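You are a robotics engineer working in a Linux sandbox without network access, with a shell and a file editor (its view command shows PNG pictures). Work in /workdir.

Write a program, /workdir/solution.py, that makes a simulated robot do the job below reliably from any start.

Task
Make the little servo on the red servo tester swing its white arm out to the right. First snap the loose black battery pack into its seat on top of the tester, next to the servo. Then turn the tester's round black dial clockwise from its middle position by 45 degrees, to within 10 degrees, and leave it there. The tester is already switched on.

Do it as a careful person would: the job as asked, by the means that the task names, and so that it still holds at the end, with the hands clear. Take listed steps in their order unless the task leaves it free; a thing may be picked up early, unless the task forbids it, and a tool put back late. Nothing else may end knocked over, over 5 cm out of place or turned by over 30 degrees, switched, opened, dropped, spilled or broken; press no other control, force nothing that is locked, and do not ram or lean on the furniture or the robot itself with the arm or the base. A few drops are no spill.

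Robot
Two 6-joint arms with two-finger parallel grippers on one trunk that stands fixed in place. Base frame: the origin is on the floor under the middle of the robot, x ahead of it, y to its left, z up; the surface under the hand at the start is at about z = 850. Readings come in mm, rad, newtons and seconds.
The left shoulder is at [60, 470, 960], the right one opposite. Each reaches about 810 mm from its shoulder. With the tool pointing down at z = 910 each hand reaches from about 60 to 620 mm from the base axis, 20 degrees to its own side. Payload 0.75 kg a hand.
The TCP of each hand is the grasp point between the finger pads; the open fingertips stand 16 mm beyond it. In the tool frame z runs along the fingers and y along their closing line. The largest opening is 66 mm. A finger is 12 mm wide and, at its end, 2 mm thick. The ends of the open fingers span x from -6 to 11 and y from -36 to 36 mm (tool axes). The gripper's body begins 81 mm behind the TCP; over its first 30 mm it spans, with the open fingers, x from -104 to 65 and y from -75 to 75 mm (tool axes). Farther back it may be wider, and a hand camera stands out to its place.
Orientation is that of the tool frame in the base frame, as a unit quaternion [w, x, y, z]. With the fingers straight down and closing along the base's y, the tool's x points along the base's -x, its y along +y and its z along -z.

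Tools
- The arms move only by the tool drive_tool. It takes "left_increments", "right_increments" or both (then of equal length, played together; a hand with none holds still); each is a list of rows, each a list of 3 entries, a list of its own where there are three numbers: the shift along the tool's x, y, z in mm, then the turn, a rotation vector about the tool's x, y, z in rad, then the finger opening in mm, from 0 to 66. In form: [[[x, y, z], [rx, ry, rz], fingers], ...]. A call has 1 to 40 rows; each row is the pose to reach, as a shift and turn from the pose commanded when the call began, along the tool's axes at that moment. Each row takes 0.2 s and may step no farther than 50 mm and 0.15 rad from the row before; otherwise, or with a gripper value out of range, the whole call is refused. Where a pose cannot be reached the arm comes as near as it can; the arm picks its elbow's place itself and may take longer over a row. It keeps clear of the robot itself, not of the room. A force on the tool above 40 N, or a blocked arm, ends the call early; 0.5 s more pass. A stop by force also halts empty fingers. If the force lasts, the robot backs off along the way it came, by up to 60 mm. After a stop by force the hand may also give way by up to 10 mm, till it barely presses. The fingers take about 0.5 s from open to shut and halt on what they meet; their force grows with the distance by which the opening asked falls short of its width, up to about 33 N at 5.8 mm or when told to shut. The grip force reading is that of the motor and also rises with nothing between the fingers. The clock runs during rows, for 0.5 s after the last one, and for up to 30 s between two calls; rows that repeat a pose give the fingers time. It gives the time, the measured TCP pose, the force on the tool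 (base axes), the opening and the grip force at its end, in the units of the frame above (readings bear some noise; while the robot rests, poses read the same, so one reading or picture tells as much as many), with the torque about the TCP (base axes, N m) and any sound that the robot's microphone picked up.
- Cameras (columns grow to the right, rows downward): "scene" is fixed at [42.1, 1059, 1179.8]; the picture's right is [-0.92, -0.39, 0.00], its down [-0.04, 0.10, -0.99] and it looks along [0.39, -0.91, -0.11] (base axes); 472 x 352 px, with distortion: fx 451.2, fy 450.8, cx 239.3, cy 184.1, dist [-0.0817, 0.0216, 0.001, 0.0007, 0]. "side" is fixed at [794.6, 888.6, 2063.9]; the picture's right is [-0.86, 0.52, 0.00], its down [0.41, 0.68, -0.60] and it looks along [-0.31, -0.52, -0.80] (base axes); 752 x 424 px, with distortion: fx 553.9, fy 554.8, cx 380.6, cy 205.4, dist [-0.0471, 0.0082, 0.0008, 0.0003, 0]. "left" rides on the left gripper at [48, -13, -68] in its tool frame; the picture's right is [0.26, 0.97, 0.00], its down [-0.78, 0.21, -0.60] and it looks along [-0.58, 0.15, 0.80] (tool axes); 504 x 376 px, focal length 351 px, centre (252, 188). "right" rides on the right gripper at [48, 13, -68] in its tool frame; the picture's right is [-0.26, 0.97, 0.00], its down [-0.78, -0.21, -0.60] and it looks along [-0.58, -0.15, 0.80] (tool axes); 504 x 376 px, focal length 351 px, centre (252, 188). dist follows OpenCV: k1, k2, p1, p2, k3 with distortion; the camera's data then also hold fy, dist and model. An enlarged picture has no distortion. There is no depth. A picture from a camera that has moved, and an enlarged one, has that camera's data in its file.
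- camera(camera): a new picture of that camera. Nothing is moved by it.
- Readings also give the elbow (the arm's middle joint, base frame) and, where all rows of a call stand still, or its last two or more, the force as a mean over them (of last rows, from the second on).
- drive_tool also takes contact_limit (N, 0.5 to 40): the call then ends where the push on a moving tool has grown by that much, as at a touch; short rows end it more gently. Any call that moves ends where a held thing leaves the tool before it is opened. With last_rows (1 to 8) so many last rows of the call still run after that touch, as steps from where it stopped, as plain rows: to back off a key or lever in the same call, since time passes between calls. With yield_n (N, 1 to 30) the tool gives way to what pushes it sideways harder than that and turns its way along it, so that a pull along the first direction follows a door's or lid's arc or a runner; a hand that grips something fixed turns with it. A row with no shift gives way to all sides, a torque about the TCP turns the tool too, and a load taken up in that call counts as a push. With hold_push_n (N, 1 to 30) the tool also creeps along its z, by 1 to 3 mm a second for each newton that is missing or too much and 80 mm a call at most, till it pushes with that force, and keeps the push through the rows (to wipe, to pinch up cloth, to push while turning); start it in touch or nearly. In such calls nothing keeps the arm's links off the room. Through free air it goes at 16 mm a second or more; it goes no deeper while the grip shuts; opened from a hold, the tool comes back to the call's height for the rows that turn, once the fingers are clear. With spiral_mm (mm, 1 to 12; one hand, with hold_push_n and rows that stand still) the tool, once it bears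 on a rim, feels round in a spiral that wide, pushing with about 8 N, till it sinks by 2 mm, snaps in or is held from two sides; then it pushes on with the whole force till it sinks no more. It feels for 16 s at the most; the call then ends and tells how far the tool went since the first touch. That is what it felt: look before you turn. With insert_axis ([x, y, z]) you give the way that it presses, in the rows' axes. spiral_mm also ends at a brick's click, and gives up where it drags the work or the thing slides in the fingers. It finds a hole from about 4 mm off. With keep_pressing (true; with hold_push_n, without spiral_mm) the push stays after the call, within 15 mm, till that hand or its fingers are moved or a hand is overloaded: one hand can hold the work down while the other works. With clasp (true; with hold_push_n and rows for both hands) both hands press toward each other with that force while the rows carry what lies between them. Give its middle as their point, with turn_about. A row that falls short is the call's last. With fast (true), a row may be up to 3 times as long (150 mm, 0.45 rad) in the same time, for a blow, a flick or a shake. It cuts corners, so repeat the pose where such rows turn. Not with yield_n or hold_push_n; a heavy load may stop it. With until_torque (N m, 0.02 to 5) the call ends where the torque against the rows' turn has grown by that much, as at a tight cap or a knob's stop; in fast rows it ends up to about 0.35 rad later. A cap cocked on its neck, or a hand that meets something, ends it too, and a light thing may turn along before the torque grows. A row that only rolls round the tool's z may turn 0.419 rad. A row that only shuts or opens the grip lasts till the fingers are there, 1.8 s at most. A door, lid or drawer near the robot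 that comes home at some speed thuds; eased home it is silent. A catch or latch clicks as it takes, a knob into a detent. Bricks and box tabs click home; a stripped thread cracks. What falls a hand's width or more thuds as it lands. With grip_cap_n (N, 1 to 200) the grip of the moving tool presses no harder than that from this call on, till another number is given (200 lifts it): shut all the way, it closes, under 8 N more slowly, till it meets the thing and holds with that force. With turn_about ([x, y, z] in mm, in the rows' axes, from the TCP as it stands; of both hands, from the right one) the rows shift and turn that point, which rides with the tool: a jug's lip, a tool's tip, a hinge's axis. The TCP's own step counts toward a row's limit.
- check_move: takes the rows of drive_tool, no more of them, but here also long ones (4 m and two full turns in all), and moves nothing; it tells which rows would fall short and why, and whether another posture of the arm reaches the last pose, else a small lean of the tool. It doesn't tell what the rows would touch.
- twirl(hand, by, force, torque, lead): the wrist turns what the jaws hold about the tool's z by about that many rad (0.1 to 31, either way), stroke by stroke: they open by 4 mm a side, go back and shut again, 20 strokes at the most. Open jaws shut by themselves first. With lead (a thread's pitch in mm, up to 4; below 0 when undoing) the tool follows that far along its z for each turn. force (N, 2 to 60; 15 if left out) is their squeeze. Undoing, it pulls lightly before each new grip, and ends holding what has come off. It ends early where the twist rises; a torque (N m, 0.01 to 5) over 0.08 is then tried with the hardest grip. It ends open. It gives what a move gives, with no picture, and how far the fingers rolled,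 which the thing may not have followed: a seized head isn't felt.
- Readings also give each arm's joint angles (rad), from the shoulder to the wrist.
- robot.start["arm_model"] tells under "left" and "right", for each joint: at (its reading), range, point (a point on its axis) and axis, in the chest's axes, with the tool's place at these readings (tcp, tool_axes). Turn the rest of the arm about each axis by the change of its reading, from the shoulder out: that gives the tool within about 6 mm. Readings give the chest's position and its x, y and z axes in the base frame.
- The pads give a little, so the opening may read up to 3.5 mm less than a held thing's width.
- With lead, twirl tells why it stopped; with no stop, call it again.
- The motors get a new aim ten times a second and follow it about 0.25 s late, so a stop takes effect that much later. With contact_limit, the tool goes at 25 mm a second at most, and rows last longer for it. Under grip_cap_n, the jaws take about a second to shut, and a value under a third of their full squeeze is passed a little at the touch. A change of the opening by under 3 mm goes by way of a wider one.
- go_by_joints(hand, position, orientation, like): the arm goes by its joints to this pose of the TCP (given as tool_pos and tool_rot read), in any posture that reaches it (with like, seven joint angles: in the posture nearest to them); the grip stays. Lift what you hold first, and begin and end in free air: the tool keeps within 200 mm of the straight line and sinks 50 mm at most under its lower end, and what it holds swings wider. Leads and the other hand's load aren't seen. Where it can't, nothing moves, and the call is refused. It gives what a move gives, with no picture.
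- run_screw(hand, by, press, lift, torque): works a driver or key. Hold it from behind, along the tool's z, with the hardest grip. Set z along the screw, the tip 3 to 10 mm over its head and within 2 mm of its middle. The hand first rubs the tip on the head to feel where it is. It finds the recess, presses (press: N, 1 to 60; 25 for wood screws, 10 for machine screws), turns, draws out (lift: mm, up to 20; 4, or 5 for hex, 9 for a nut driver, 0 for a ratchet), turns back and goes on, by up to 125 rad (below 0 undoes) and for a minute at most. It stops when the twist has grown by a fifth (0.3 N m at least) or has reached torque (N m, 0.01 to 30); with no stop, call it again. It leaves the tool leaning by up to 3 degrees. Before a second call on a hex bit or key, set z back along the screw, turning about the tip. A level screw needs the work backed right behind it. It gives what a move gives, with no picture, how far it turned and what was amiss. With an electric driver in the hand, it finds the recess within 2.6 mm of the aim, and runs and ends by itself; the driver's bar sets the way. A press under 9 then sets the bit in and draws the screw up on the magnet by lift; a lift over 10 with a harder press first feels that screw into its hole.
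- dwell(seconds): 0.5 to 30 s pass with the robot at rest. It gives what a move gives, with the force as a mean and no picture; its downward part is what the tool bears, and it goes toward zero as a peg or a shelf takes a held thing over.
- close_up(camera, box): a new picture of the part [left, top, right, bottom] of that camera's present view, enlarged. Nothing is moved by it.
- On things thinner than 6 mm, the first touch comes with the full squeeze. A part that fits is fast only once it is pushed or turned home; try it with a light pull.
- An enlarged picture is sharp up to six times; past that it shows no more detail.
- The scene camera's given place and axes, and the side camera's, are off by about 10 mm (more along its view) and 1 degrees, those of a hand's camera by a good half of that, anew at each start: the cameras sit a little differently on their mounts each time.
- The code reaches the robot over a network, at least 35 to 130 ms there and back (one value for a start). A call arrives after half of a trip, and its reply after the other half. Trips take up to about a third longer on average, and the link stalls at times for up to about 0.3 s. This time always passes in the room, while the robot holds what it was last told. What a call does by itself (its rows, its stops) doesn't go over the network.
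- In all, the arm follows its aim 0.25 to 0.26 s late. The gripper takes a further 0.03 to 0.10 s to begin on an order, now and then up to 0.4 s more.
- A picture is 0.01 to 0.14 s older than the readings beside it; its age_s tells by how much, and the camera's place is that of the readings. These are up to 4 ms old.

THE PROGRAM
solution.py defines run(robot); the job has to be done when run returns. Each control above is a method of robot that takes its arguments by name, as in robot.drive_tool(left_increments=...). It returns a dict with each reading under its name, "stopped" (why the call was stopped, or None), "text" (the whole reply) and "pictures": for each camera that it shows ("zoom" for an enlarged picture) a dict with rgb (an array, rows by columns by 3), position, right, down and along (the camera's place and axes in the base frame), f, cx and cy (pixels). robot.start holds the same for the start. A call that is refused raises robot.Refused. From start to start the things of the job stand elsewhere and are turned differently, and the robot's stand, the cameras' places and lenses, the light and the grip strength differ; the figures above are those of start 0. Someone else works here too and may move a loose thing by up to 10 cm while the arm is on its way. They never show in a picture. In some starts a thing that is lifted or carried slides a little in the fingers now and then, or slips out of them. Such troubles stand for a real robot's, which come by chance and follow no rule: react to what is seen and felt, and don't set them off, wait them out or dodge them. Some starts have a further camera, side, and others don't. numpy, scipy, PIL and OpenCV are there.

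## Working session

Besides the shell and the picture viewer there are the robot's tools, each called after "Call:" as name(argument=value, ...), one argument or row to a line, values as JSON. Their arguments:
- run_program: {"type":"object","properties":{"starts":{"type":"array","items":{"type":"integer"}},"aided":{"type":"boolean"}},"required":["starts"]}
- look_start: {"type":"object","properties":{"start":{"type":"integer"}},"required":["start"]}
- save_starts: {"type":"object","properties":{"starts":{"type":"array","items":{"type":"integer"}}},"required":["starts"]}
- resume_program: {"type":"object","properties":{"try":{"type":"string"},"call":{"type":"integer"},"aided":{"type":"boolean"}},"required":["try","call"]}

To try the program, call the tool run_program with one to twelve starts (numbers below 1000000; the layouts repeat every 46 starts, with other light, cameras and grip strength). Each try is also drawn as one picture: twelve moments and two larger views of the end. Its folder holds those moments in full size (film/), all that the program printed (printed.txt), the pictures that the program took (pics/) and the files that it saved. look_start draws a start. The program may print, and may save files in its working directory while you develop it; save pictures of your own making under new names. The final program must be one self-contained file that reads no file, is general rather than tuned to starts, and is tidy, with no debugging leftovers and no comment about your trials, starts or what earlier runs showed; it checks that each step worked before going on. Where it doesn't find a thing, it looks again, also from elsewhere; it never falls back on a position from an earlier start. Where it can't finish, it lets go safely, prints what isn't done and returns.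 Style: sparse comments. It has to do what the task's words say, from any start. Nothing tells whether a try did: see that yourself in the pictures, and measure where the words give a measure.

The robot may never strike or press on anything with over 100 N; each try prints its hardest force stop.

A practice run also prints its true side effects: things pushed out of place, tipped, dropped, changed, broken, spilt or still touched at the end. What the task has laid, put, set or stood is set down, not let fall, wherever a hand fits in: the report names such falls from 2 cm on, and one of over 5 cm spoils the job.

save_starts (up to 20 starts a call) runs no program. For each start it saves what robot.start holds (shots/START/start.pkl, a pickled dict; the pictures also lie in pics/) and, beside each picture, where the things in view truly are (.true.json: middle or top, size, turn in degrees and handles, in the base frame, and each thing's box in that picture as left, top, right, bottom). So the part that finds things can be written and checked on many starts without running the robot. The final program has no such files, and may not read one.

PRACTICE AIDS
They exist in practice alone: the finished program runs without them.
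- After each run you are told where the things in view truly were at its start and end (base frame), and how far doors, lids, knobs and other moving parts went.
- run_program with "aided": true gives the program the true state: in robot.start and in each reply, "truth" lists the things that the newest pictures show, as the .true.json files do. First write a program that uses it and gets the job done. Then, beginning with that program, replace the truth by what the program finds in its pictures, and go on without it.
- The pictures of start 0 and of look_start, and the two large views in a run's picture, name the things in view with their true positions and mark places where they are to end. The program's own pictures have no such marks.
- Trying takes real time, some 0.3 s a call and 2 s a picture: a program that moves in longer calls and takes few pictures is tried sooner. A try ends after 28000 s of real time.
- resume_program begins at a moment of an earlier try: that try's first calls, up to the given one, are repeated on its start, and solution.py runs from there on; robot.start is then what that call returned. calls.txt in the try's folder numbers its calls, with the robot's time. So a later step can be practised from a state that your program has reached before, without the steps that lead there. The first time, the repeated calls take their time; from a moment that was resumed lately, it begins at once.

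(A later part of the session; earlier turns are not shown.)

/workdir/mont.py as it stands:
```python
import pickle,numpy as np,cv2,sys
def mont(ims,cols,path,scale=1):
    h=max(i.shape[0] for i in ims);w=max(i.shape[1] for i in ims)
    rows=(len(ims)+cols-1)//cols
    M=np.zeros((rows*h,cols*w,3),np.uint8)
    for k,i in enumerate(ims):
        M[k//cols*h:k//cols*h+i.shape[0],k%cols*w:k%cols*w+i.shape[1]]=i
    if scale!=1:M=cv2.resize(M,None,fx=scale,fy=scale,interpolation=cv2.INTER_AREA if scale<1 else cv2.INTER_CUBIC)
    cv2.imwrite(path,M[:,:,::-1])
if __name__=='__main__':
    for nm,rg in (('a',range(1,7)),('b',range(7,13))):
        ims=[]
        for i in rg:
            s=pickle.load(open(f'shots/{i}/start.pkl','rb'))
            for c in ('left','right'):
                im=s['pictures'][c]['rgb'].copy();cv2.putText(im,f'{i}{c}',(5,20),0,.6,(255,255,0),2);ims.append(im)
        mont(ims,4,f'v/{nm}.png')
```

Call:
run_program(
  starts=[36,37,38,39,40,41,42,43,44,45],
  aided=false,
)

```text
start 36: the program ran to its end; ended at 286 s after 152 calls; force stops 0; side effects: none; picture: runs/032_start36/film.png
truly, at the start (base frame, mm): servo tester middle [641.0, 151.0, 884.0], turned 50.0 degrees; servo angle dial middle [635.0, 107.0, 889.0], turned to -0.0 degrees (shut -90.0, open 90.0); battery pack middle [450.0, 0.0, 865.0], turned -90.0 degrees; jumper wire middle [506.0, 278.0, 852.0], turned 50.0 degrees; servo horn middle [597.0, 152.0, 921.0], turned to -0.0 degrees (shut -92.0, open 92.0); practice board middle [570.0, 340.0, 858.0], turned -86.0 degrees; jumper wire middle [528.0, 402.0, 852.0], turned -55.0 degrees; jumper wire middle [569.0, 429.0, 852.0], turned -15.0 degrees; flux brush middle [538.0, 475.0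, 866.0], turned -32.0 degrees; three-way terminal block middle [628.0, 365.0, 857.0], turned -62.0 degrees; servo tester switch middle [666.0, 137.0, 882.0], turned to 12.0 degrees (shut -12.0, open 12.0); alcohol dispenser dish middle [550.0, 550.0, 950.0], slid to -0.0 (shut 0.0, open 7.0); sweep button middle [690.0, 165.0, 883.0], slid to -0.0 (shut 0.0, open 3.0); alcohol dispenser middle [550.0, 550.0, 894.0], turned -90.0 degrees
truly, at the end (base frame, mm): servo tester middle [638.0, 157.0, 884.0], turned 51.0 degrees; servo angle dial middle [633.0, 113.0, 889.0], turned to 47.2 degrees (shut -90.0, open 90.0); alcohol dispenser dish middle [550.0, 550.0, 950.0], slid to -0.0 (shut 0.0, open 7.0); flux brush middle [538.0, 475.0, 866.0], turned -32.0 degrees; alcohol dispenser middle [550.0, 550.0, 894.0], turned -90.0 degrees; jumper wire middle [506.0, 278.0, 852.0], turned 50.0 degrees; practice board middle [570.0, 340.0, 858.0], turned -86.0 degrees; printed block middle [555.0, 672.0, 863.0], turned -66.0 degrees; three-way terminal block middle [628.0, 365.0, 857.0], turned -62.0 degrees
truly, parts that move: servo angle dial turns from -90 (shut) to 90 (open) degrees: -0 at the start, -1 to 47.2 on the way, 47.2 at the end; servo horn turns from -92 (shut) to 92 (open) degrees: -0 at the start, -0.6 to 46.9 on the way, 46.9 at the end; servo tester switch turns from -12 (shut) to 12 (open) degrees: 12 at the start, 12 to 12 on the way, 12 at the end; alcohol dispenser dish slides from 0 (shut) to 7 (open) mm: -0 at the start, -0 to -0 on the way, -0 at the end; sweep button slides from 0 (shut) to 3 (open) mm: -0 at the start, -0 to -0 on the way, -0 at the end; gears drawer slides from 0 (shut) to 118 (open) mm: 0 at the start, 0 to 0 on the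 way, 0 at the end; fifth-lowest-row third-from-left drawer slides from 0 (shut) to 118 (open) mm: 0 at the start, 0 to 0 on the way, 0 at the end; terminals drawer slides from 0 (shut) to 118 (open) mm: 0 at the start, 0 to 0 on the way, 0 at the end
Done.

start 37: the program ran to its end; ended at 948 s after 385 calls; force stops 0; side effects: none; picture: runs/032_start37/film.png
truly, at the start (base frame, mm): servo tester middle [638.0, 192.0, 884.0], turned 78.0 degrees; servo angle dial middle [653.0, 150.0, 889.0], turned to -0.0 degrees (shut -90.0, open 90.0); battery pack middle [450.0, 0.0, 865.0], turned -90.0 degrees; jumper wire middle [506.0, 278.0, 852.0], turned 50.0 degrees; servo horn middle [599.0, 172.0, 921.0], turned to -0.0 degrees (shut -92.0, open 92.0); practice board middle [570.0, 340.0, 858.0], turned -86.0 degrees; servo tester switch middle [667.0, 192.0, 882.0], turned to 12.0 degrees (shut -12.0, open 12.0)
truly, at the end (base frame, mm): servo tester middle [599.0, 197.0, 884.0], turned 54.0 degrees; servo angle dial middle [596.0, 152.0, 889.0], turned to 40.4 degrees (shut -90.0, open 90.0); alcohol dispenser dish middle [550.0, 550.0, 950.0], slid to -0.0 (shut 0.0, open 7.0); flux brush middle [538.0, 475.0, 866.0], turned -32.0 degrees; alcohol dispenser middle [550.0, 550.0, 894.0], turned -90.0 degrees; jumper wire middle [529.0, 401.0, 852.0], turned -55.0 degrees; jumper wire middle [506.0, 278.0, 852.0], turned 50.0 degrees; practice board middle [570.0, 340.0, 858.0], turned -86.0 degrees; servo horn middle [560.0, 197.0, 921.0], turned to 40.6 degrees (shut -92.0, open 92.0); battery pack middle [600.0, 243.0, 896.0], turned 53.0 degrees; three-way terminal block middle [628.0, 365.0, 857.0], turned -62.0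 degrees
truly, parts that move: servo angle dial turns from -90 (shut) to 90 (open) degrees: -0 at the start, -0 to 40.9 on the way, 40.4 at the end; servo horn turns from -92 (shut) to 92 (open) degrees: -0 at the start, -0 to 40.6 on the way, 40.6 at the end; servo tester switch turns from -12 (shut) to 12 (open) degrees: 12 at the start, 12 to 12 on the way, 12 at the end; alcohol dispenser dish slides from 0 (shut) to 7 (open) mm: -0 at the start, -0 to -0 on the way, -0 at the end; sweep button slides from 0 (shut) to 3 (open) mm: -0 at the start, -0 to -0 on the way, -0 at the end; gears drawer slides from 0 (shut) to 118 (open) mm: 0 at the start, 0 to 0 on the way, 0 at the end; fifth-lowest-row third-from-left drawer slides from 0 (shut) to 118 (open) mm: 0 at the start, 0 to 0 on the way, 0 at the end; terminals drawer slides from 0 (shut) to 118 (open) mm: 0 at the start, 0 to 0 on the way, 0 at the end
Done.

start 38: the program ran to its end; ended at 373 s after 170 calls; force stops 0; side effects: none; picture: runs/032_start38/film.png
truly, at the start (base frame, mm): servo tester middle [539.0, -18.0, 884.0], turned -142.0 degrees; servo angle dial middle [554.0, 24.0, 889.0], turned to -0.0 degrees (shut -90.0, open 90.0); sweep button middle [489.0, -22.0, 883.0], slid to -0.0 (shut 0.0, open 3.0); battery pack middle [450.0, -150.0, 865.0], turned -90.0 degrees; servo tester switch middle [517.0, 0.0, 882.0], turned to 12.0 degrees (shut -12.0, open 12.0); jumper wire middle [506.0, 128.0, 852.0], turned 50.0 degrees; servo horn middle [582.0, -27.0, 921.0], turned to -0.0 degrees (shut -92.0, open 92.0); practice board middle [570.0, 190.0, 858.0], turned -86.0 degrees; jumper wire middle [528.0, 252.0, 852.0], turned -55.0 degrees; flux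 brush middle [538.0, 325.0, 866.0], turned -32.0 degrees; jumper wire middle [569.0, 279.0, 852.0], turned -15.0 degrees; three-way terminal block middle [628.0, 215.0, 857.0], turned -62.0 degrees; alcohol dispenser dish middle [550.0, 400.0, 950.0], slid to -0.0 (shut 0.0, open 7.0)
truly, at the end (base frame, mm): servo tester middle [539.0, -18.0, 884.0], turned -142.0 degrees; servo angle dial middle [555.0, 24.0, 889.0], turned to 45.7 degrees (shut -90.0, open 90.0); alcohol dispenser dish middle [550.0, 400.0, 950.0], slid to -0.0 (shut 0.0, open 7.0); alcohol dispenser middle [550.0, 400.0, 894.0], turned -90.0 degrees; flux brush middle [538.0, 325.0, 866.0], turned -32.0 degrees; vise crank middle [540.0, 633.0, 886.0], turned to 0.0 degrees (shut 0.0, open 3960.0); jumper wire middle [528.0, 252.0, 852.0], turned -55.0 degrees; jumper wire middle [569.0, 279.0, 852.0], turned -15.0 degrees
truly, parts that move: servo angle dial turns from -90 (shut) to 90 (open) degrees: -0 at the start, -0 to 45.7 on the way, 45.7 at the end; sweep button slides from 0 (shut) to 3 (open) mm: -0 at the start, -0 to -0 on the way, -0 at the end; servo tester switch turns from -12 (shut) to 12 (open) degrees: 12 at the start, 12 to 12 on the way, 12 at the end; servo horn turns from -92 (shut) to 92 (open) degrees: -0 at the start, -0 to 45.3 on the way, 45.3 at the end; alcohol dispenser dish slides from 0 (shut) to 7 (open) mm: -0 at the start, -0 to -0 on the way, -0 at the end; vise crank turns from 0 (shut) to 3960 (open) degrees: 0 at the start, 0 to 0 on the way, 0 at the end
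Done.

start 39: the program ran to its end; ended at 195 s after 88 calls; force stops 0; side effects: none; picture: runs/032_start39/film.png
truly, at the start (base frame, mm): servo tester middle [537.0, -47.0, 884.0], turned -160.0 degrees; servo angle dial middle [565.0, -12.0, 889.0], turned to -0.0 degrees (shut -90.0, open 90.0); battery pack middle [450.0, -200.0, 865.0], turned -90.0 degrees; sweep button middle [488.0, -35.0, 883.0], slid to -0.0 (shut 0.0, open 3.0); jumper wire middle [506.0, 78.0, 852.0], turned 50.0 degrees; servo tester switch middle [522.0, -23.0, 882.0], turned to 12.0 degrees (shut -12.0, open 12.0); servo horn middle [575.0, -69.0, 921.0], turned to -0.0 degrees (shut -92.0, open 92.0); jumper wire middle [528.0, 202.0, 852.0], turned -55.0 degrees; practice board middle [570.0, 140.0, 858.0], turned -86.0 degrees; flux brush middle [538.0, 275.0, 866.0], turned -32.0 degrees; jumper wire middle [569.0, 229.0, 852.0], turned -15.0 degrees; alcohol dispenser dish middle [550.0, 350.0, 950.0], slid to -0.0 (shut 0.0, open 7.0); alcohol dispenser middle [550.0, 350.0, 894.0], turned -90.0 degrees; three-way terminal block middle [628.0, 165.0, 857.0], turned -62.0 degrees
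truly, at the end (base frame, mm): servo tester middle [537.0, -47.0, 884.0], turned -160.0 degrees; servo angle dial middle [564.0, -11.0, 889.0], turned to 41.8 degrees (shut -90.0, open 90.0); alcohol dispenser dish middle [550.0, 350.0, 950.0], slid to -0.0 (shut 0.0, open 7.0); alcohol dispenser middle [550.0, 350.0, 894.0], turned -90.0 degrees; vise crank middle [540.0, 583.0, 886.0], turned to 0.0 degrees (shut 0.0, open 3960.0); printed block middle [555.0, 472.0, 863.0], turned -66.0 degrees; flux brush middle [538.0, 275.0, 866.0], turned -32.0 degrees; vise jaw middle [630.0, 585.0, 885.0], slid to 0.0 (shut 0.0, open 44.0)
truly, parts that move: servo angle dial turns from -90 (shut) to 90 (open) degrees: -0 at the start, -0 to 41.9 on the way, 41.8 at the end; sweep button slides from 0 (shut) to 3 (open) mm: -0 at the start, -0 to -0 on the way, -0 at the end; servo tester switch turns from -12 (shut) to 12 (open) degrees: 12 at the start, 12 to 12 on the way, 12 at the end; servo horn turns from -92 (shut) to 92 (open) degrees: -0 at the start, -0 to 41.6 on the way, 41.6 at the end; alcohol dispenser dish slides from 0 (shut) to 7 (open) mm: -0 at the start, -0 to -0 on the way, -0 at the end; vise crank turns from 0 (shut) to 3960 (open) degrees: 0 at the start, 0 to 0 on the way, 0 at the end; vise jaw slides from 0 (shut) to 44 (open) mm: 0 at the start, 0 to 0 on the way, 0 at the end
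Done.

start 40: the program ran to its end; ended at 407 s after 184 calls; force stops 0; side effects: none; picture: runs/032_start40/film.png
truly, at the start (base frame, mm): servo tester middle [605.0, 78.0, 884.0], turned 44.0 degrees; servo angle dial middle [594.0, 34.0, 889.0], turned to -0.0 degrees (shut -90.0, open 90.0); vise crank middle [540.0, 683.0, 886.0], turned to 0.0 degrees (shut 0.0, open 3960.0); scrap cup middle [550.0, 820.0, 880.0], turned -90.0 degrees; battery pack middle [450.0, -100.0, 865.0], turned -90.0 degrees; printed block middle [555.0, 572.0, 863.0], turned -66.0 degrees; vise jaw middle [630.0, 685.0, 885.0], slid to 0.0 (shut 0.0, open 44.0); alcohol dispenser dish middle [550.0, 450.0, 950.0], slid to -0.0 (shut 0.0, open 7.0); small vise middle [645.0, 685.0, 876.0], turned -90.0 degrees; alcohol dispenser middle [550.0, 450.0, 894.0], turned -90.0 degrees; tare key middle [538.0, 1003.0, 869.0], slid to -0.0 (shut 0.0, open 2.0); servo horn middle [562.0, 83.0, 921.0], turned to -0.0 degrees (shut -92.0, open 92.0); parts dish middle [645.0, 900.0, 867.0], turned -90.0 degrees; potentiometer middle [696.0, 773.0, 861.0], turned 40.0 degrees
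truly, at the end (base frame, mm): servo tester middle [589.0, 55.0, 884.0], turned 43.0 degrees; servo angle dial middle [578.0, 11.0, 889.0], turned to 47.4 degrees (shut -90.0, open 90.0); alcohol dispenser dish middle [550.0, 450.0, 950.0], slid to -0.0 (shut 0.0, open 7.0); alcohol dispenser middle [550.0, 450.0, 894.0], turned -90.0 degrees; flux brush middle [538.0, 375.0, 866.0], turned -32.0 degrees; printed block middle [555.0, 572.0, 863.0], turned -66.0 degrees; jumper wire middle [529.0, 301.0, 852.0], turned -55.0 degrees; jumper wire middle [569.0, 329.0, 852.0], turned -15.0 degrees; vise crank middle [540.0, 683.0, 886.0], turned to 0.0 degrees (shut 0.0, open 3960.0); practice board middle [570.0, 240.0, 858.0], turned -86.0 degrees
truly, parts that move: servo angle dial turns from -90 (shut) to 90 (open) degrees: -0 at the start, -0 to 47.4 on the way, 47.4 at the end; vise crank turns from 0 (shut) to 3960 (open) degrees: 0 at the start, 0 to 0 on the way, 0 at the end; vise jaw slides from 0 (shut) to 44 (open) mm: 0 at the start, 0 to 0 on the way, 0 at the end; alcohol dispenser dish slides from 0 (shut) to 7 (open) mm: -0 at the start, -0 to -0 on the way, -0 at the end; tare key slides from 0 (shut) to 2 (open) mm: -0 at the start, -0 to -0 on the way, -0 at the end; servo horn turns from -92 (shut) to 92 (open) degrees: -0 at the start, -0 to 47.2 on the way, 47.2 at the end; servo tester switch turns from -12 (shut) to 12 (open) degrees: 12 at the start, 12 to 12 on the way, 12 at the end; sweep button slides from 0 (shut) to 3 (open) mm: -0 at the start, -0 to -0 on the way, -0 at the end
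Done.

start 41: the program ran to its end; ended at 527 s after 265 calls; force stops 0; side effects: none; picture: runs/032_start41/film.png
truly, at the start (base frame, mm): servo tester middle [587.0, -102.0, 884.0], turned 84.0 degrees; servo angle dial middle [607.0, -142.0, 889.0], turned to -0.0 degrees (shut -90.0, open 90.0); battery pack middle [450.0, -200.0, 865.0], turned -90.0 degrees; jumper wire middle [506.0, 78.0, 852.0], turned 50.0 degrees; servo horn middle [551.0, -126.0, 921.0], turned to -0.0 degrees (shut -92.0, open 92.0); jumper wire middle [528.0, 202.0, 852.0], turned -55.0 degrees; practice board middle [570.0, 140.0, 858.0], turned -86.0 degrees; sweep button middle [619.0, -63.0, 883.0], slid to -0.0 (shut 0.0, open 3.0); flux brush middle [538.0, 275.0, 866.0], turned -32.0 degrees; servo tester switch middle [615.0, -99.0, 882.0], turned to 12.0 degrees (shut -12.0, open 12.0); jumper wire middle [569.0, 229.0, 852.0], turned -15.0 degrees; three-way terminal block middle [628.0, 165.0, 857.0], turned -62.0 degrees; alcohol dispenser dish middle [550.0, 350.0, 950.0], slid to -0.0 (shut 0.0, open 7.0); alcohol dispenser middle [550.0, 350.0, 894.0], turned -90.0 degrees
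truly, at the end (base frame, mm): servo tester middle [585.0, -107.0, 884.0], turned 80.0 degrees; servo angle dial middle [602.0, -148.0, 889.0], turned to 46.0 degrees (shut -90.0, open 90.0); alcohol dispenser dish middle [550.0, 350.0, 950.0], slid to -0.0 (shut 0.0, open 7.0); alcohol dispenser middle [550.0, 350.0, 894.0], turned -90.0 degrees; vise crank middle [540.0, 583.0, 886.0], turned to 0.0 degrees (shut 0.0, open 3960.0); printed block middle [555.0, 472.0, 863.0], turned -66.0 degrees; flux brush middle [538.0, 275.0, 866.0], turned -32.0 degrees; vise jaw middle [630.0, 585.0, 885.0], slid to 0.0 (shut 0.0, open 44.0)
truly, parts that move: servo angle dial turns from -90 (shut) to 90 (open) degrees: -0 at the start, -0 to 46 on the way, 46 at the end; servo horn turns from -92 (shut) to 92 (open) degrees: -0 at the start, -0 to 45.7 on the way, 45.7 at the end; sweep button slides from 0 (shut) to 3 (open) mm: -0 at the start, -0 to -0 on the way, -0 at the end; servo tester switch turns from -12 (shut) to 12 (open) degrees: 12 at the start, 12 to 12 on the way, 12 at the end; alcohol dispenser dish slides from 0 (shut) to 7 (open) mm: -0 at the start, -0 to -0 on the way, -0 at the end; vise crank turns from 0 (shut) to 3960 (open) degrees: 0 at the start, 0 to 0 on the way, 0 at the end; vise jaw slides from 0 (shut) to 44 (open) mm: 0 at the start, 0 to 0 on the way, 0 at the end
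Done.

start 42: the program ran to its end; ended at 186 s after 95 calls; force stops 0; side effects: none; picture: runs/032_start42/film.png
truly, at the start (base frame, mm): servo tester middle [576.0, -96.0, 884.0], turned -172.0 degrees; servo angle dial middle [610.0, -67.0, 889.0], turned to -0.0 degrees (shut -90.0, open 90.0); battery pack middle [450.0, -200.0, 865.0], turned -90.0 degrees; jumper wire middle [506.0, 78.0, 852.0], turned 50.0 degrees; sweep button middle [531.0, -74.0, 883.0], slid to -0.0 (shut 0.0, open 3.0); servo horn middle [608.0, -126.0, 921.0], turned to -0.0 degrees (shut -92.0, open 92.0); jumper wire middle [528.0, 202.0, 852.0], turned -55.0 degrees; servo tester switch middle [566.0, -69.0, 882.0], turned to 12.0 degrees (shut -12.0, open 12.0); practice board middle [570.0, 140.0, 858.0], turned -86.0 degrees; flux brush middle [538.0, 275.0, 866.0], turned -32.0 degrees; jumper wire middle [569.0, 229.0, 852.0], turned -15.0 degrees; alcohol dispenser dish middle [550.0, 350.0, 950.0], slid to -0.0 (shut 0.0, open 7.0); three-way terminal block middle [628.0, 165.0, 857.0], turned -62.0 degrees; alcohol dispenser middle [550.0, 350.0, 894.0], turned -90.0 degrees
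truly, at the end (base frame, mm): servo tester middle [576.0, -95.0, 884.0], turned -172.0 degrees; servo angle dial middle [610.0, -65.0, 889.0], turned to 44.7 degrees (shut -90.0, open 90.0); alcohol dispenser dish middle [550.0, 350.0, 950.0], slid to -0.0 (shut 0.0, open 7.0); alcohol dispenser middle [550.0, 350.0, 894.0], turned -90.0 degrees; vise crank middle [540.0, 583.0, 886.0], turned to 0.0 degrees (shut 0.0, open 3960.0); printed block middle [555.0, 472.0, 863.0], turned -66.0 degrees; flux brush middle [538.0, 275.0, 866.0], turned -32.0 degrees; vise jaw middle [630.0, 585.0, 885.0], slid to 0.0 (shut 0.0, open 44.0)
truly, parts that move: servo angle dial turns from -90 (shut) to 90 (open) degrees: -0 at the start, -0.6 to 44.8 on the way, 44.7 at the end; sweep button slides from 0 (shut) to 3 (open) mm: -0 at the start, -0 to -0 on the way, -0 at the end; servo horn turns from -92 (shut) to 92 (open) degrees: -0 at the start, -0.4 to 44.4 on the way, 44.4 at the end; servo tester switch turns from -12 (shut) to 12 (open) degrees: 12 at the start, 12 to 12 on the way, 12 at the end; alcohol dispenser dish slides from 0 (shut) to 7 (open) mm: -0 at the start, -0 to -0 on the way, -0 at the end; vise crank turns from 0 (shut) to 3960 (open) degrees: 0 at the start, 0 to 0 on the way, 0 at the end; vise jaw slides from 0 (shut) to 44 (open) mm: 0 at the start, 0 to 0 on the way, 0 at the end; third-lowest-row far-left drawer slides from 0 (shut) to 118 (open) mm: 0 at the start, 0 to 0 on the way, 0 at the end
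Done.

start 43: the program ran to its end; ended at 134 s after 61 calls; force stops 0; side effects: none; picture: runs/032_start43/film.png
truly, at the start (base frame, mm): servo tester middle [589.0, -117.0, 884.0], turned 29.0 degrees; servo angle dial middle [567.0, -156.0, 889.0], turned to -0.0 degrees (shut -90.0, open 90.0); battery pack middle [450.0, -200.0, 865.0], turned -90.0 degrees; jumper wire middle [506.0, 78.0, 852.0], turned 50.0 degrees; servo horn middle [548.0, -101.0, 921.0], turned to -0.0 degrees (shut -92.0, open 92.0); servo tester switch middle [608.0, -139.0, 882.0], turned to 12.0 degrees (shut -12.0, open 12.0); practice board middle [570.0, 140.0, 858.0], turned -86.0 degrees; jumper wire middle [529.0, 201.0, 852.0], turned -55.0 degrees; sweep button middle [639.0, -121.0, 883.0], slid to -0.0 (shut 0.0, open 3.0); flux brush middle [538.0, 275.0, 866.0], turned -32.0 degrees; jumper wire middle [569.0, 229.0, 852.0], turned -15.0 degrees; three-way terminal block middle [628.0, 165.0, 857.0], turned -62.0 degrees; alcohol dispenser dish middle [550.0, 350.0, 950.0], slid to -0.0 (shut 0.0, open 7.0); alcohol dispenser middle [550.0, 350.0, 894.0], turned -90.0 degrees
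truly, at the end (base frame, mm): servo tester middle [588.0, -118.0, 884.0], turned 29.0 degrees; servo angle dial middle [566.0, -158.0, 889.0], turned to 47.5 degrees (shut -90.0, open 90.0); alcohol dispenser dish middle [550.0, 350.0, 950.0], slid to -0.0 (shut 0.0, open 7.0); alcohol dispenser middle [550.0, 350.0, 894.0], turned -90.0 degrees; vise crank middle [540.0, 583.0, 886.0], turned to 0.0 degrees (shut 0.0, open 3960.0); printed block middle [555.0, 472.0, 863.0], turned -66.0 degrees; flux brush middle [538.0, 275.0, 866.0], turned -32.0 degrees; vise jaw middle [630.0, 585.0, 885.0], slid to 0.0 (shut 0.0, open 44.0)
truly, parts that move: servo angle dial turns from -90 (shut) to 90 (open) degrees: -0 at the start, -0 to 47.6 on the way, 47.5 at the end; servo horn turns from -92 (shut) to 92 (open) degrees: -0 at the start, -0 to 47.5 on the way, 47.5 at the end; servo tester switch turns from -12 (shut) to 12 (open) degrees: 12 at the start, 12 to 12 on the way, 12 at the end; sweep button slides from 0 (shut) to 3 (open) mm: -0 at the start, -0 to -0 on the way, -0 at the end; alcohol dispenser dish slides from 0 (shut) to 7 (open) mm: -0 at the start, -0 to -0 on the way, -0 at the end; vise crank turns from 0 (shut) to 3960 (open) degrees: 0 at the start, 0 to 0 on the way, 0 at the end; vise jaw slides from 0 (shut) to 44 (open) mm: 0 at the start, 0 to 0 on the way, 0 at the end; third-lowest-row far-left drawer slides from 0 (shut) to 118 (open) mm: 0 at the start, 0 to 0 on the way, 0 at the end
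Done.

start 44: the program ran to its end; ended at 340 s after 148 calls; force stops 0; side effects: none; picture: runs/032_start44/film.png
truly, at the start (base frame, mm): servo tester middle [684.0, 153.0, 884.0], turned -163.0 degrees; servo angle dial middle [713.0, 187.0, 889.0], turned to -0.0 degrees (shut -90.0, open 90.0); battery pack middle [500.0, -50.0, 865.0], turned -90.0 degrees; jumper wire middle [556.0, 228.0, 852.0], turned 50.0 degrees; sweep button middle [636.0, 168.0, 883.0], slid to -0.0 (shut 0.0, open 3.0); practice board middle [620.0, 290.0, 858.0], turned -86.0 degrees; jumper wire middle [579.0, 351.0, 852.0], turned -55.0 degrees; servo tester switch middle [670.0, 178.0, 882.0], turned to 12.0 degrees (shut -12.0, open 12.0); flux brush middle [588.0, 425.0, 866.0], turned -32.0 degrees; jumper wire middle [619.0, 379.0, 852.0], turned -15.0 degrees; servo horn middle [721.0, 129.0, 921.0], turned to -0.0 degrees (shut -92.0, open 92.0)
truly, at the end (base frame, mm): servo tester middle [680.0, 149.0, 884.0], turned -179.0 degrees; servo angle dial middle [717.0, 173.0, 889.0], turned to 46.6 degrees (shut -90.0, open 90.0); alcohol dispenser dish middle [600.0, 500.0, 950.0], slid to -0.0 (shut 0.0, open 7.0); alcohol dispenser middle [600.0, 500.0, 894.0], turned -90.0 degrees; flux brush middle [588.0, 425.0, 866.0], turned -32.0 degrees; jumper wire middle [579.0, 351.0, 852.0], turned -55.0 degrees; jumper wire middle [619.0, 379.0, 852.0], turned -15.0 degrees
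truly, parts that move: servo angle dial turns from -90 (shut) to 90 (open) degrees: -0 at the start, -0.9 to 46.6 on the way, 46.6 at the end; sweep button slides from 0 (shut) to 3 (open) mm: -0 at the start, -0 to -0 on the way, -0 at the end; servo tester switch turns from -12 (shut) to 12 (open) degrees: 12 at the start, 12 to 12 on the way, 12 at the end; servo horn turns from -92 (shut) to 92 (open) degrees: -0 at the start, -0.5 to 46.1 on the way, 46.1 at the end; alcohol dispenser dish slides from 0 (shut) to 7 (open) mm: -0 at the start, -0 to -0 on the way, -0 at the end; bottom-row far-left drawer slides from 0 (shut) to 118 (open) mm: 0 at the start, 0 to 0 on the way, 0 at the end
Done.

start 45: the program ran to its end; ended at 172 s after 86 calls; force stops 4, the hardest at 40 N; side effects: none; picture: runs/032_start45/film.png
truly, at the start (base frame, mm): servo tester middle [506.0, -102.0, 884.0], turned 178.0 degrees; servo angle dial middle [545.0, -79.0, 889.0], turned to -0.0 degrees (shut -90.0, open 90.0); battery pack middle [450.0, -200.0, 865.0], turned -90.0 degrees; servo horn middle [533.0, -136.0, 921.0], turned to -0.0 degrees (shut -92.0, open 92.0); sweep button middle [465.0, -73.0, 883.0], slid to -0.0 (shut 0.0, open 3.0); jumper wire middle [506.0, 78.0, 852.0], turned 50.0 degrees; servo tester switch middle [501.0, -74.0, 882.0], turned to 12.0 degrees (shut -12.0, open 12.0); jumper wire middle [529.0, 201.0, 852.0], turned -55.0 degrees; practice board middle [570.0, 140.0, 858.0], turned -86.0 degrees; flux brush middle [538.0, 275.0, 866.0], turned -32.0 degrees; jumper wire middle [569.0, 229.0, 852.0], turned -15.0 degrees; alcohol dispenser dish middle [550.0, 350.0, 950.0], slid to -0.0 (shut 0.0, open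 7.0); three-way terminal block middle [628.0, 165.0, 857.0], turned -62.0 degrees; alcohol dispenser middle [550.0, 350.0, 894.0], turned -90.0 degrees
truly, at the end (base frame, mm): servo tester middle [509.0, -98.0, 884.0], turned -179.0 degrees; servo angle dial middle [547.0, -73.0, 889.0], turned to 45.9 degrees (shut -90.0, open 90.0); alcohol dispenser dish middle [550.0, 350.0, 950.0], slid to -0.0 (shut 0.0, open 7.0); alcohol dispenser middle [550.0, 350.0, 894.0], turned -90.0 degrees; vise crank middle [540.0, 583.0, 886.0], turned to 0.0 degrees (shut 0.0, open 3960.0); printed block middle [555.0, 472.0, 863.0], turned -66.0 degrees; flux brush middle [538.0, 275.0, 866.0], turned -32.0 degrees; battery pack middle [471.0, -124.0, 896.0], turned -180.0 degrees; vise jaw middle [630.0, 585.0, 885.0], slid to 0.0 (shut 0.0, open 44.0)
truly, parts that move: servo angle dial turns from -90 (shut) to 90 (open) degrees: -0 at the start, -1.9 to 45.9 on the way, 45.9 at the end; servo horn turns from -92 (shut) to 92 (open) degrees: -0 at the start, -1.8 to 45.7 on the way, 45.7 at the end; sweep button slides from 0 (shut) to 3 (open) mm: -0 at the start, -0 to -0 on the way, -0 at the end; servo tester switch turns from -12 (shut) to 12 (open) degrees: 12 at the start, 12 to 12 on the way, 12 at the end; alcohol dispenser dish slides from 0 (shut) to 7 (open) mm: -0 at the start, -0 to -0 on the way, -0 at the end; vise crank turns from 0 (shut) to 3960 (open) degrees: 0 at the start, 0 to 0 on the way, 0 at the end; vise jaw slides from 0 (shut) to 44 (open) mm: 0 at the start, 0 to 0 on the way, 0 at the end
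Done.
```

View /workdir/runs/032_start37/film.png

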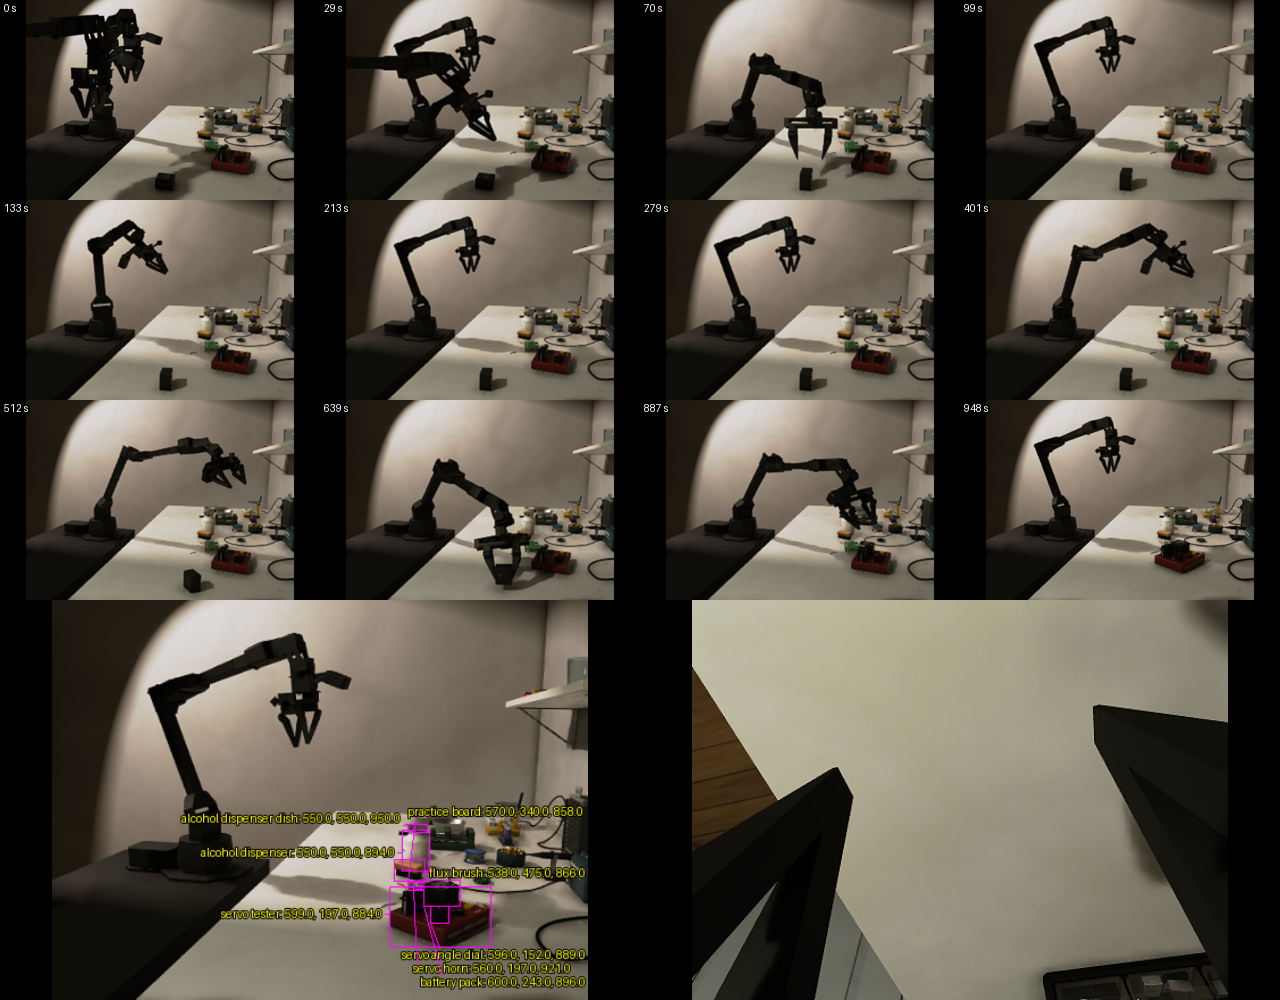

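```bash
cd /workdir && ls runs/032_start45 runs/032_start45/film; for s in 36 37 38 39 40 41 42 43 44 45; do echo "== $s"; cat runs/032_start$s/printed.txt | tail -3; grep -n -i "heard\|stopped\|snap\|pop\|thud" runs/032_start$s/calls.txt | cut -c1-200 | head -20; done; head -12 runs/032_start45/calls.txt | cut -c1-250
```

```text
runs/032_start45:
calls.txt
film
film.png
pics
printed.txt
solution.py

runs/032_start45/film:
00_0s.png
01_15s.png
02_31s.png
03_43s.png
04_58s.png
05_77s.png
06_98s.png
07_114s.png
08_128s.png
09_143s.png
10_161s.png
11_172s.png
== 36
Done.
== 37
Done.
== 38
Done.
== 39
Done.
== 40
Done.
== 41
Done.
== 42
Done.
== 43
Done.
== 44
Done.
== 45
Done.
1 1.1 s go_by_joints
2 2.1 s go_by_joints
3 8.8 s drive_tool
4 9.6 s go_by_joints
5 13.8 s drive_tool
6 14.6 s go_by_joints
7 22.6 s drive_tool
8 22.7 s camera
9 30.9 s drive_tool
10 31.0 s camera
11 31.7 s close_up
12 34.8 s drive_tool
```

```bash
cd /workdir && ls runs/032_start45/pics | tr '\n' ' '; echo; cat pm.py; cat > t50.py <<'E'
import glob,re
from PIL import Image,ImageDraw
W,H=336,250
sheet=Image.new('RGB',(W*6,H*4))
for i,s in enumerate(range(36,46)):
    fs=sorted(glob.glob(f'runs/032_start{s}/pics/*.png'))
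    z=[f for f in fs if 'zoom' in f]
    k=fs.index(z[-2])
    for j,f in enumerate((fs[k-1],fs[k])):
        im=Image.open(f).convert('RGB').resize((W,H))
        ImageDraw.Draw(im).text((4,4),f'{s} {f.split("/")[-1]}',fill=(0,255,255))
        n=2*i+j
        sheet.paste(im,(W*(n%6),H*(n//6)))
sheet.save('v/final10.png')
E
python3 t50.py
```

```text
000_left.json 000_left.png 000_right.json 000_right.png 000_scene.json 000_scene.png 000_side.json 000_side.png 011_right.json 011_right.png 014_right.json 014_right.png 015_zoom.json 015_zoom.png 017_right.json 017_right.png 020_right.json 020_right.png 022_right.json 022_right.png 029_right.json 029_right.png 031_right.json 031_right.png 037_right.json 037_right.png 042_right.json 042_right.png 053_right.json 053_right.png 054_zoom.json 054_zoom.png 055_zoom.json 055_zoom.png 058_right.json 058_right.png 060_right.json 060_right.png 061_zoom.json 061_zoom.png 083_right.json 083_right.png 084_zoom.json 084_zoom.png 085_zoom.json 085_zoom.png 087_right.json 087_right.png 090_right.json 090_right.png 091_zoom.json 091_zoom.png 103_right.json 103_right.png 104_zoom.json 104_zoom.png 105_zoom.json 105_zoom.png 
import sys,cv2,glob
from mont import mont
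d=sys.argv[1]; cols=int(sys.argv[2]); sc=float(sys.argv[3]); ims=[]
fs=[f for n in sys.argv[4:] for f in sorted(glob.glob(f'runs/{d}*/pics/{int(n):03d}_*.png'))] if len(sys.argv)>4 else sorted(glob.glob(f'runs/{d}*/pics/*.png'))
for f in fs:
    im=cv2.imread(f)[:,:,::-1].copy()
    im=(255*(im/255.)**.65).astype('uint8')
    cv2.putText(im,f.split('/')[-1][:-4],(5,20),0,.6,(255,255,0),2);ims.append(im)
mont(ims,cols,'v/a.png',sc)
```

View /workdir/v/final10.png

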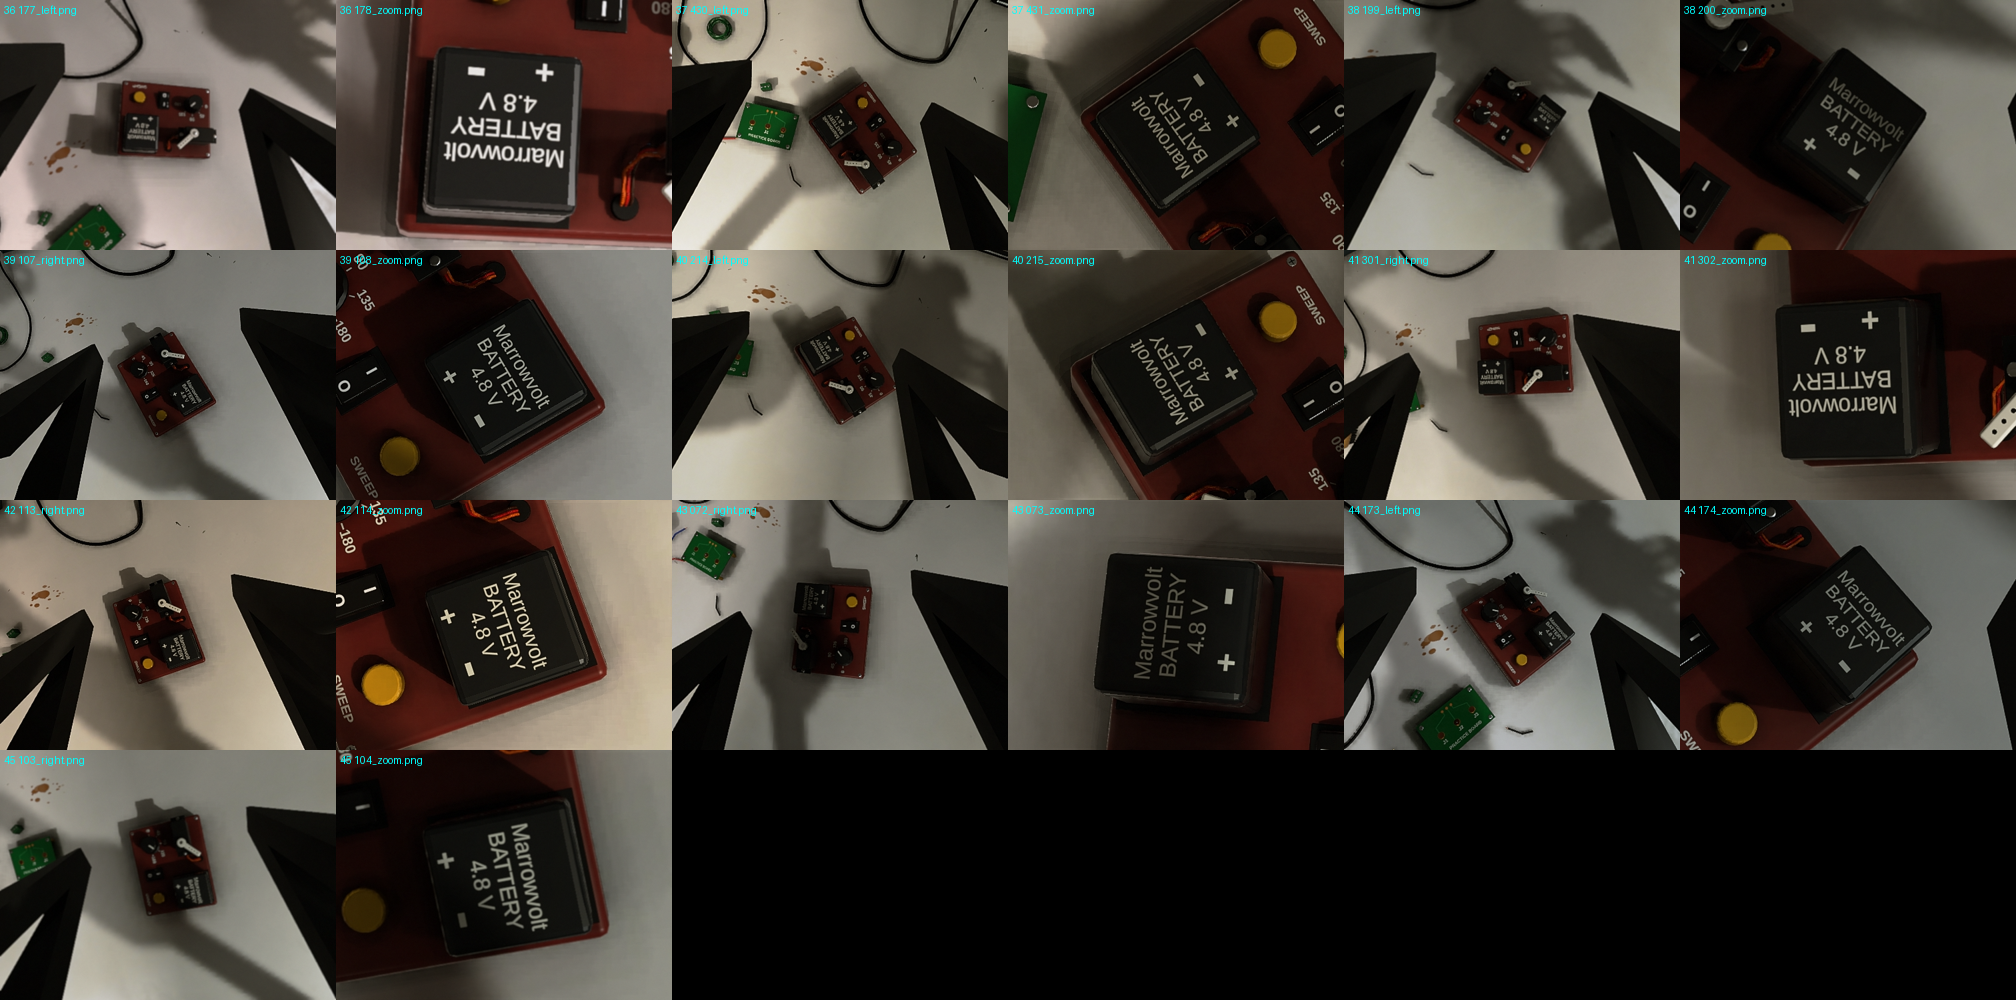

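```bash
cd /workdir && cat > t51.py <<'E'
import glob,sys
import numpy as np
from PIL import Image,ImageDraw
run,out=sys.argv[1],sys.argv[2]
lo,hi=(int(sys.argv[3]),int(sys.argv[4])) if len(sys.argv)>3 else (1,9999)
fs=[f for f in sorted(glob.glob(f'runs/{run}/pics/*.png')) if 'zoom' not in f and lo<=int(f.split('/')[-1][:3])<=hi]
W,H,C=250,187,8
sheet=Image.new('RGB',(W*C,H*((len(fs)+C-1)//C)))
for n,f in enumerate(fs):
    a=np.asarray(Image.open(f).convert('RGB').resize((W,H)))
    im=Image.fromarray((255*(a/255.)**.65).astype('uint8'))
    ImageDraw.Draw(im).text((4,4),f.split("/")[-1][:-4],fill=(0,0,255))
    sheet.paste(im,(W*(n%C),H*(n//C)))
sheet.save(out); print(len(fs),sheet.size)
E
python3 t51.py 032_start37 v/s37.png 1 75; python3 t51.py 032_start45 v/s45.png; sed -n 40,90p runs/032_start45/calls.txt | tr '\n' ';'
```

```text
14 (2000, 374)
16 (2000, 374)
40 101.3 s camera;41 102.3 s close_up;42 102.7 s close_up;43 106.2 s drive_tool;44 106.4 s camera;45 108.9 s drive_tool;46 109.0 s camera;47 110.0 s close_up;48 111.2 s drive_tool;49 113.6 s drive_tool;50 115.8 s drive_tool;51 119.0 s drive_tool;52 119.9 s drive_tool;53 120.9 s drive_tool;54 122.5 s drive_tool;55 123.3 s go_by_joints;56 124.6 s drive_tool;57 125.5 s go_by_joints;58 127.7 s drive_tool;59 128.3 s drive_tool;60 129.2 s go_by_joints;61 130.3 s drive_tool;62 131.5 s drive_tool;63 132.3 s go_by_joints;64 135.9 s drive_tool;65 136.0 s camera;66 137.2 s close_up;67 137.6 s close_up;68 140.6 s drive_tool;69 140.7 s camera;70 143.2 s drive_tool;71 143.3 s camera;72 144.3 s close_up;73 145.5 s drive_tool;74 147.9 s drive_tool;75 150.1 s drive_tool;76 151.9 s drive_tool;77 152.7 s drive_tool;78 153.9 s drive_tool;79 156.9 s drive_tool;80 158.5 s drive_tool;81 161.4 s drive_tool;82 161.4 s camera;83 162.6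 s close_up;84 163.0 s close_up;85 170.7 s drive_tool;86 171.5 s go_by_joints;
```

View /workdir/v/s37.png

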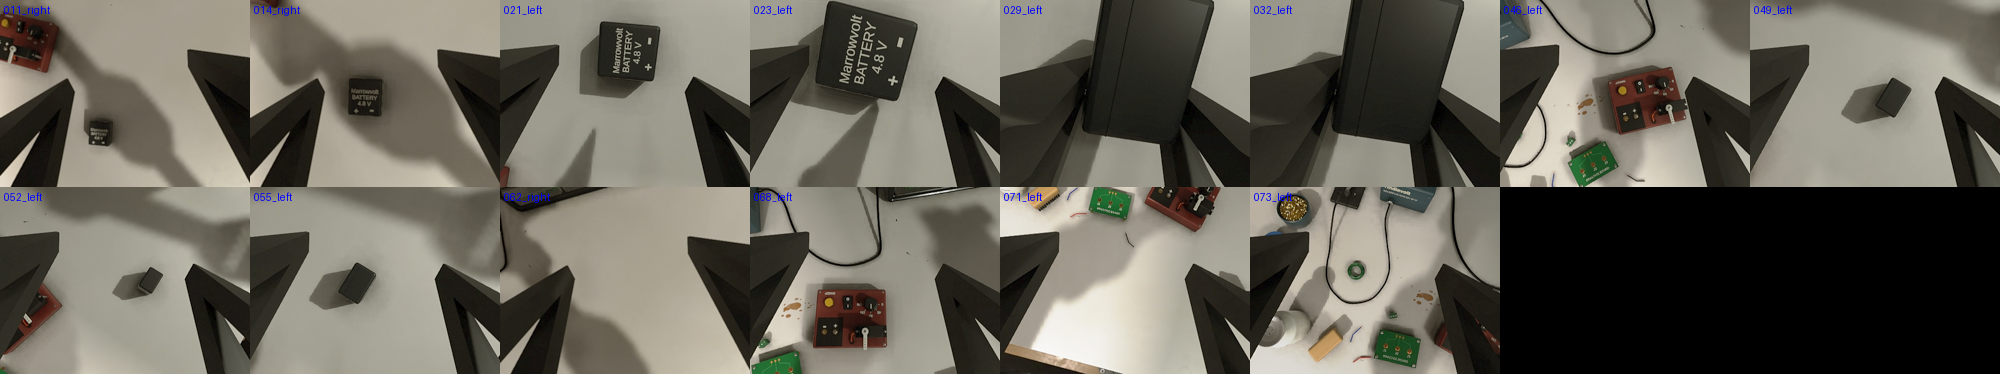

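View /workdir/v/s45.png

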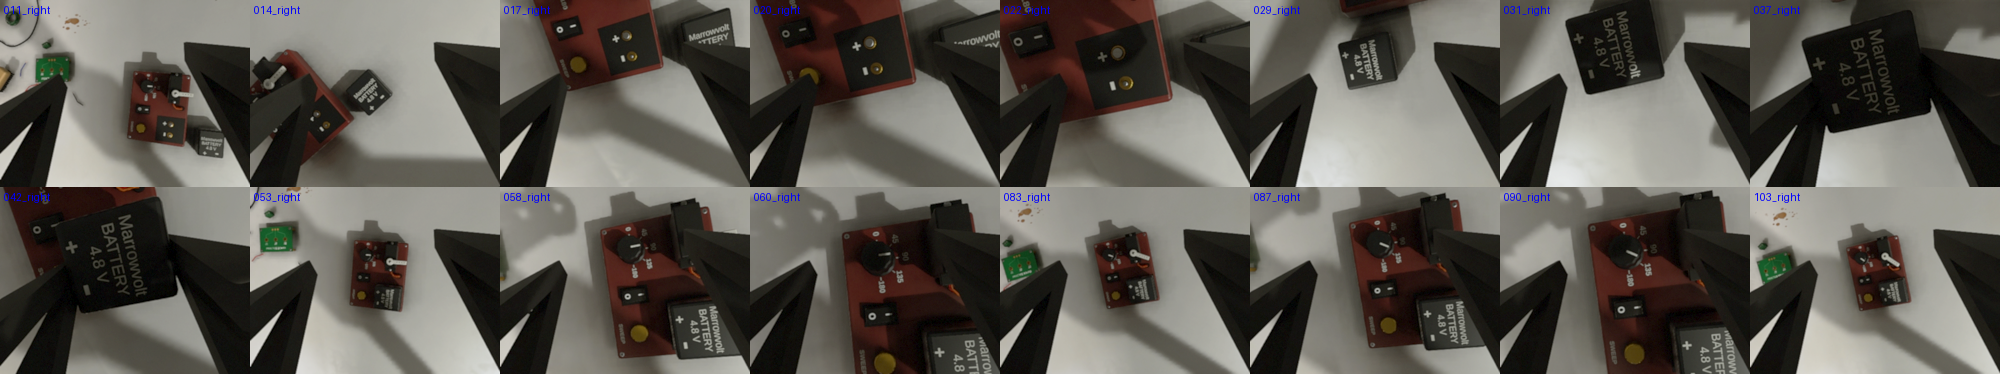

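```bash
cd /workdir && python3 t51.py 032_start38 v/s38.png; python3 t51.py 032_start40 v/s40.png; python3 t51.py 032_start41 v/s41.png; python3 t51.py 032_start37 v/s37.png 225 999
```

```text
36 (2000, 935)
37 (2000, 935)
61 (2000, 1496)
43 (2000, 1122)
```

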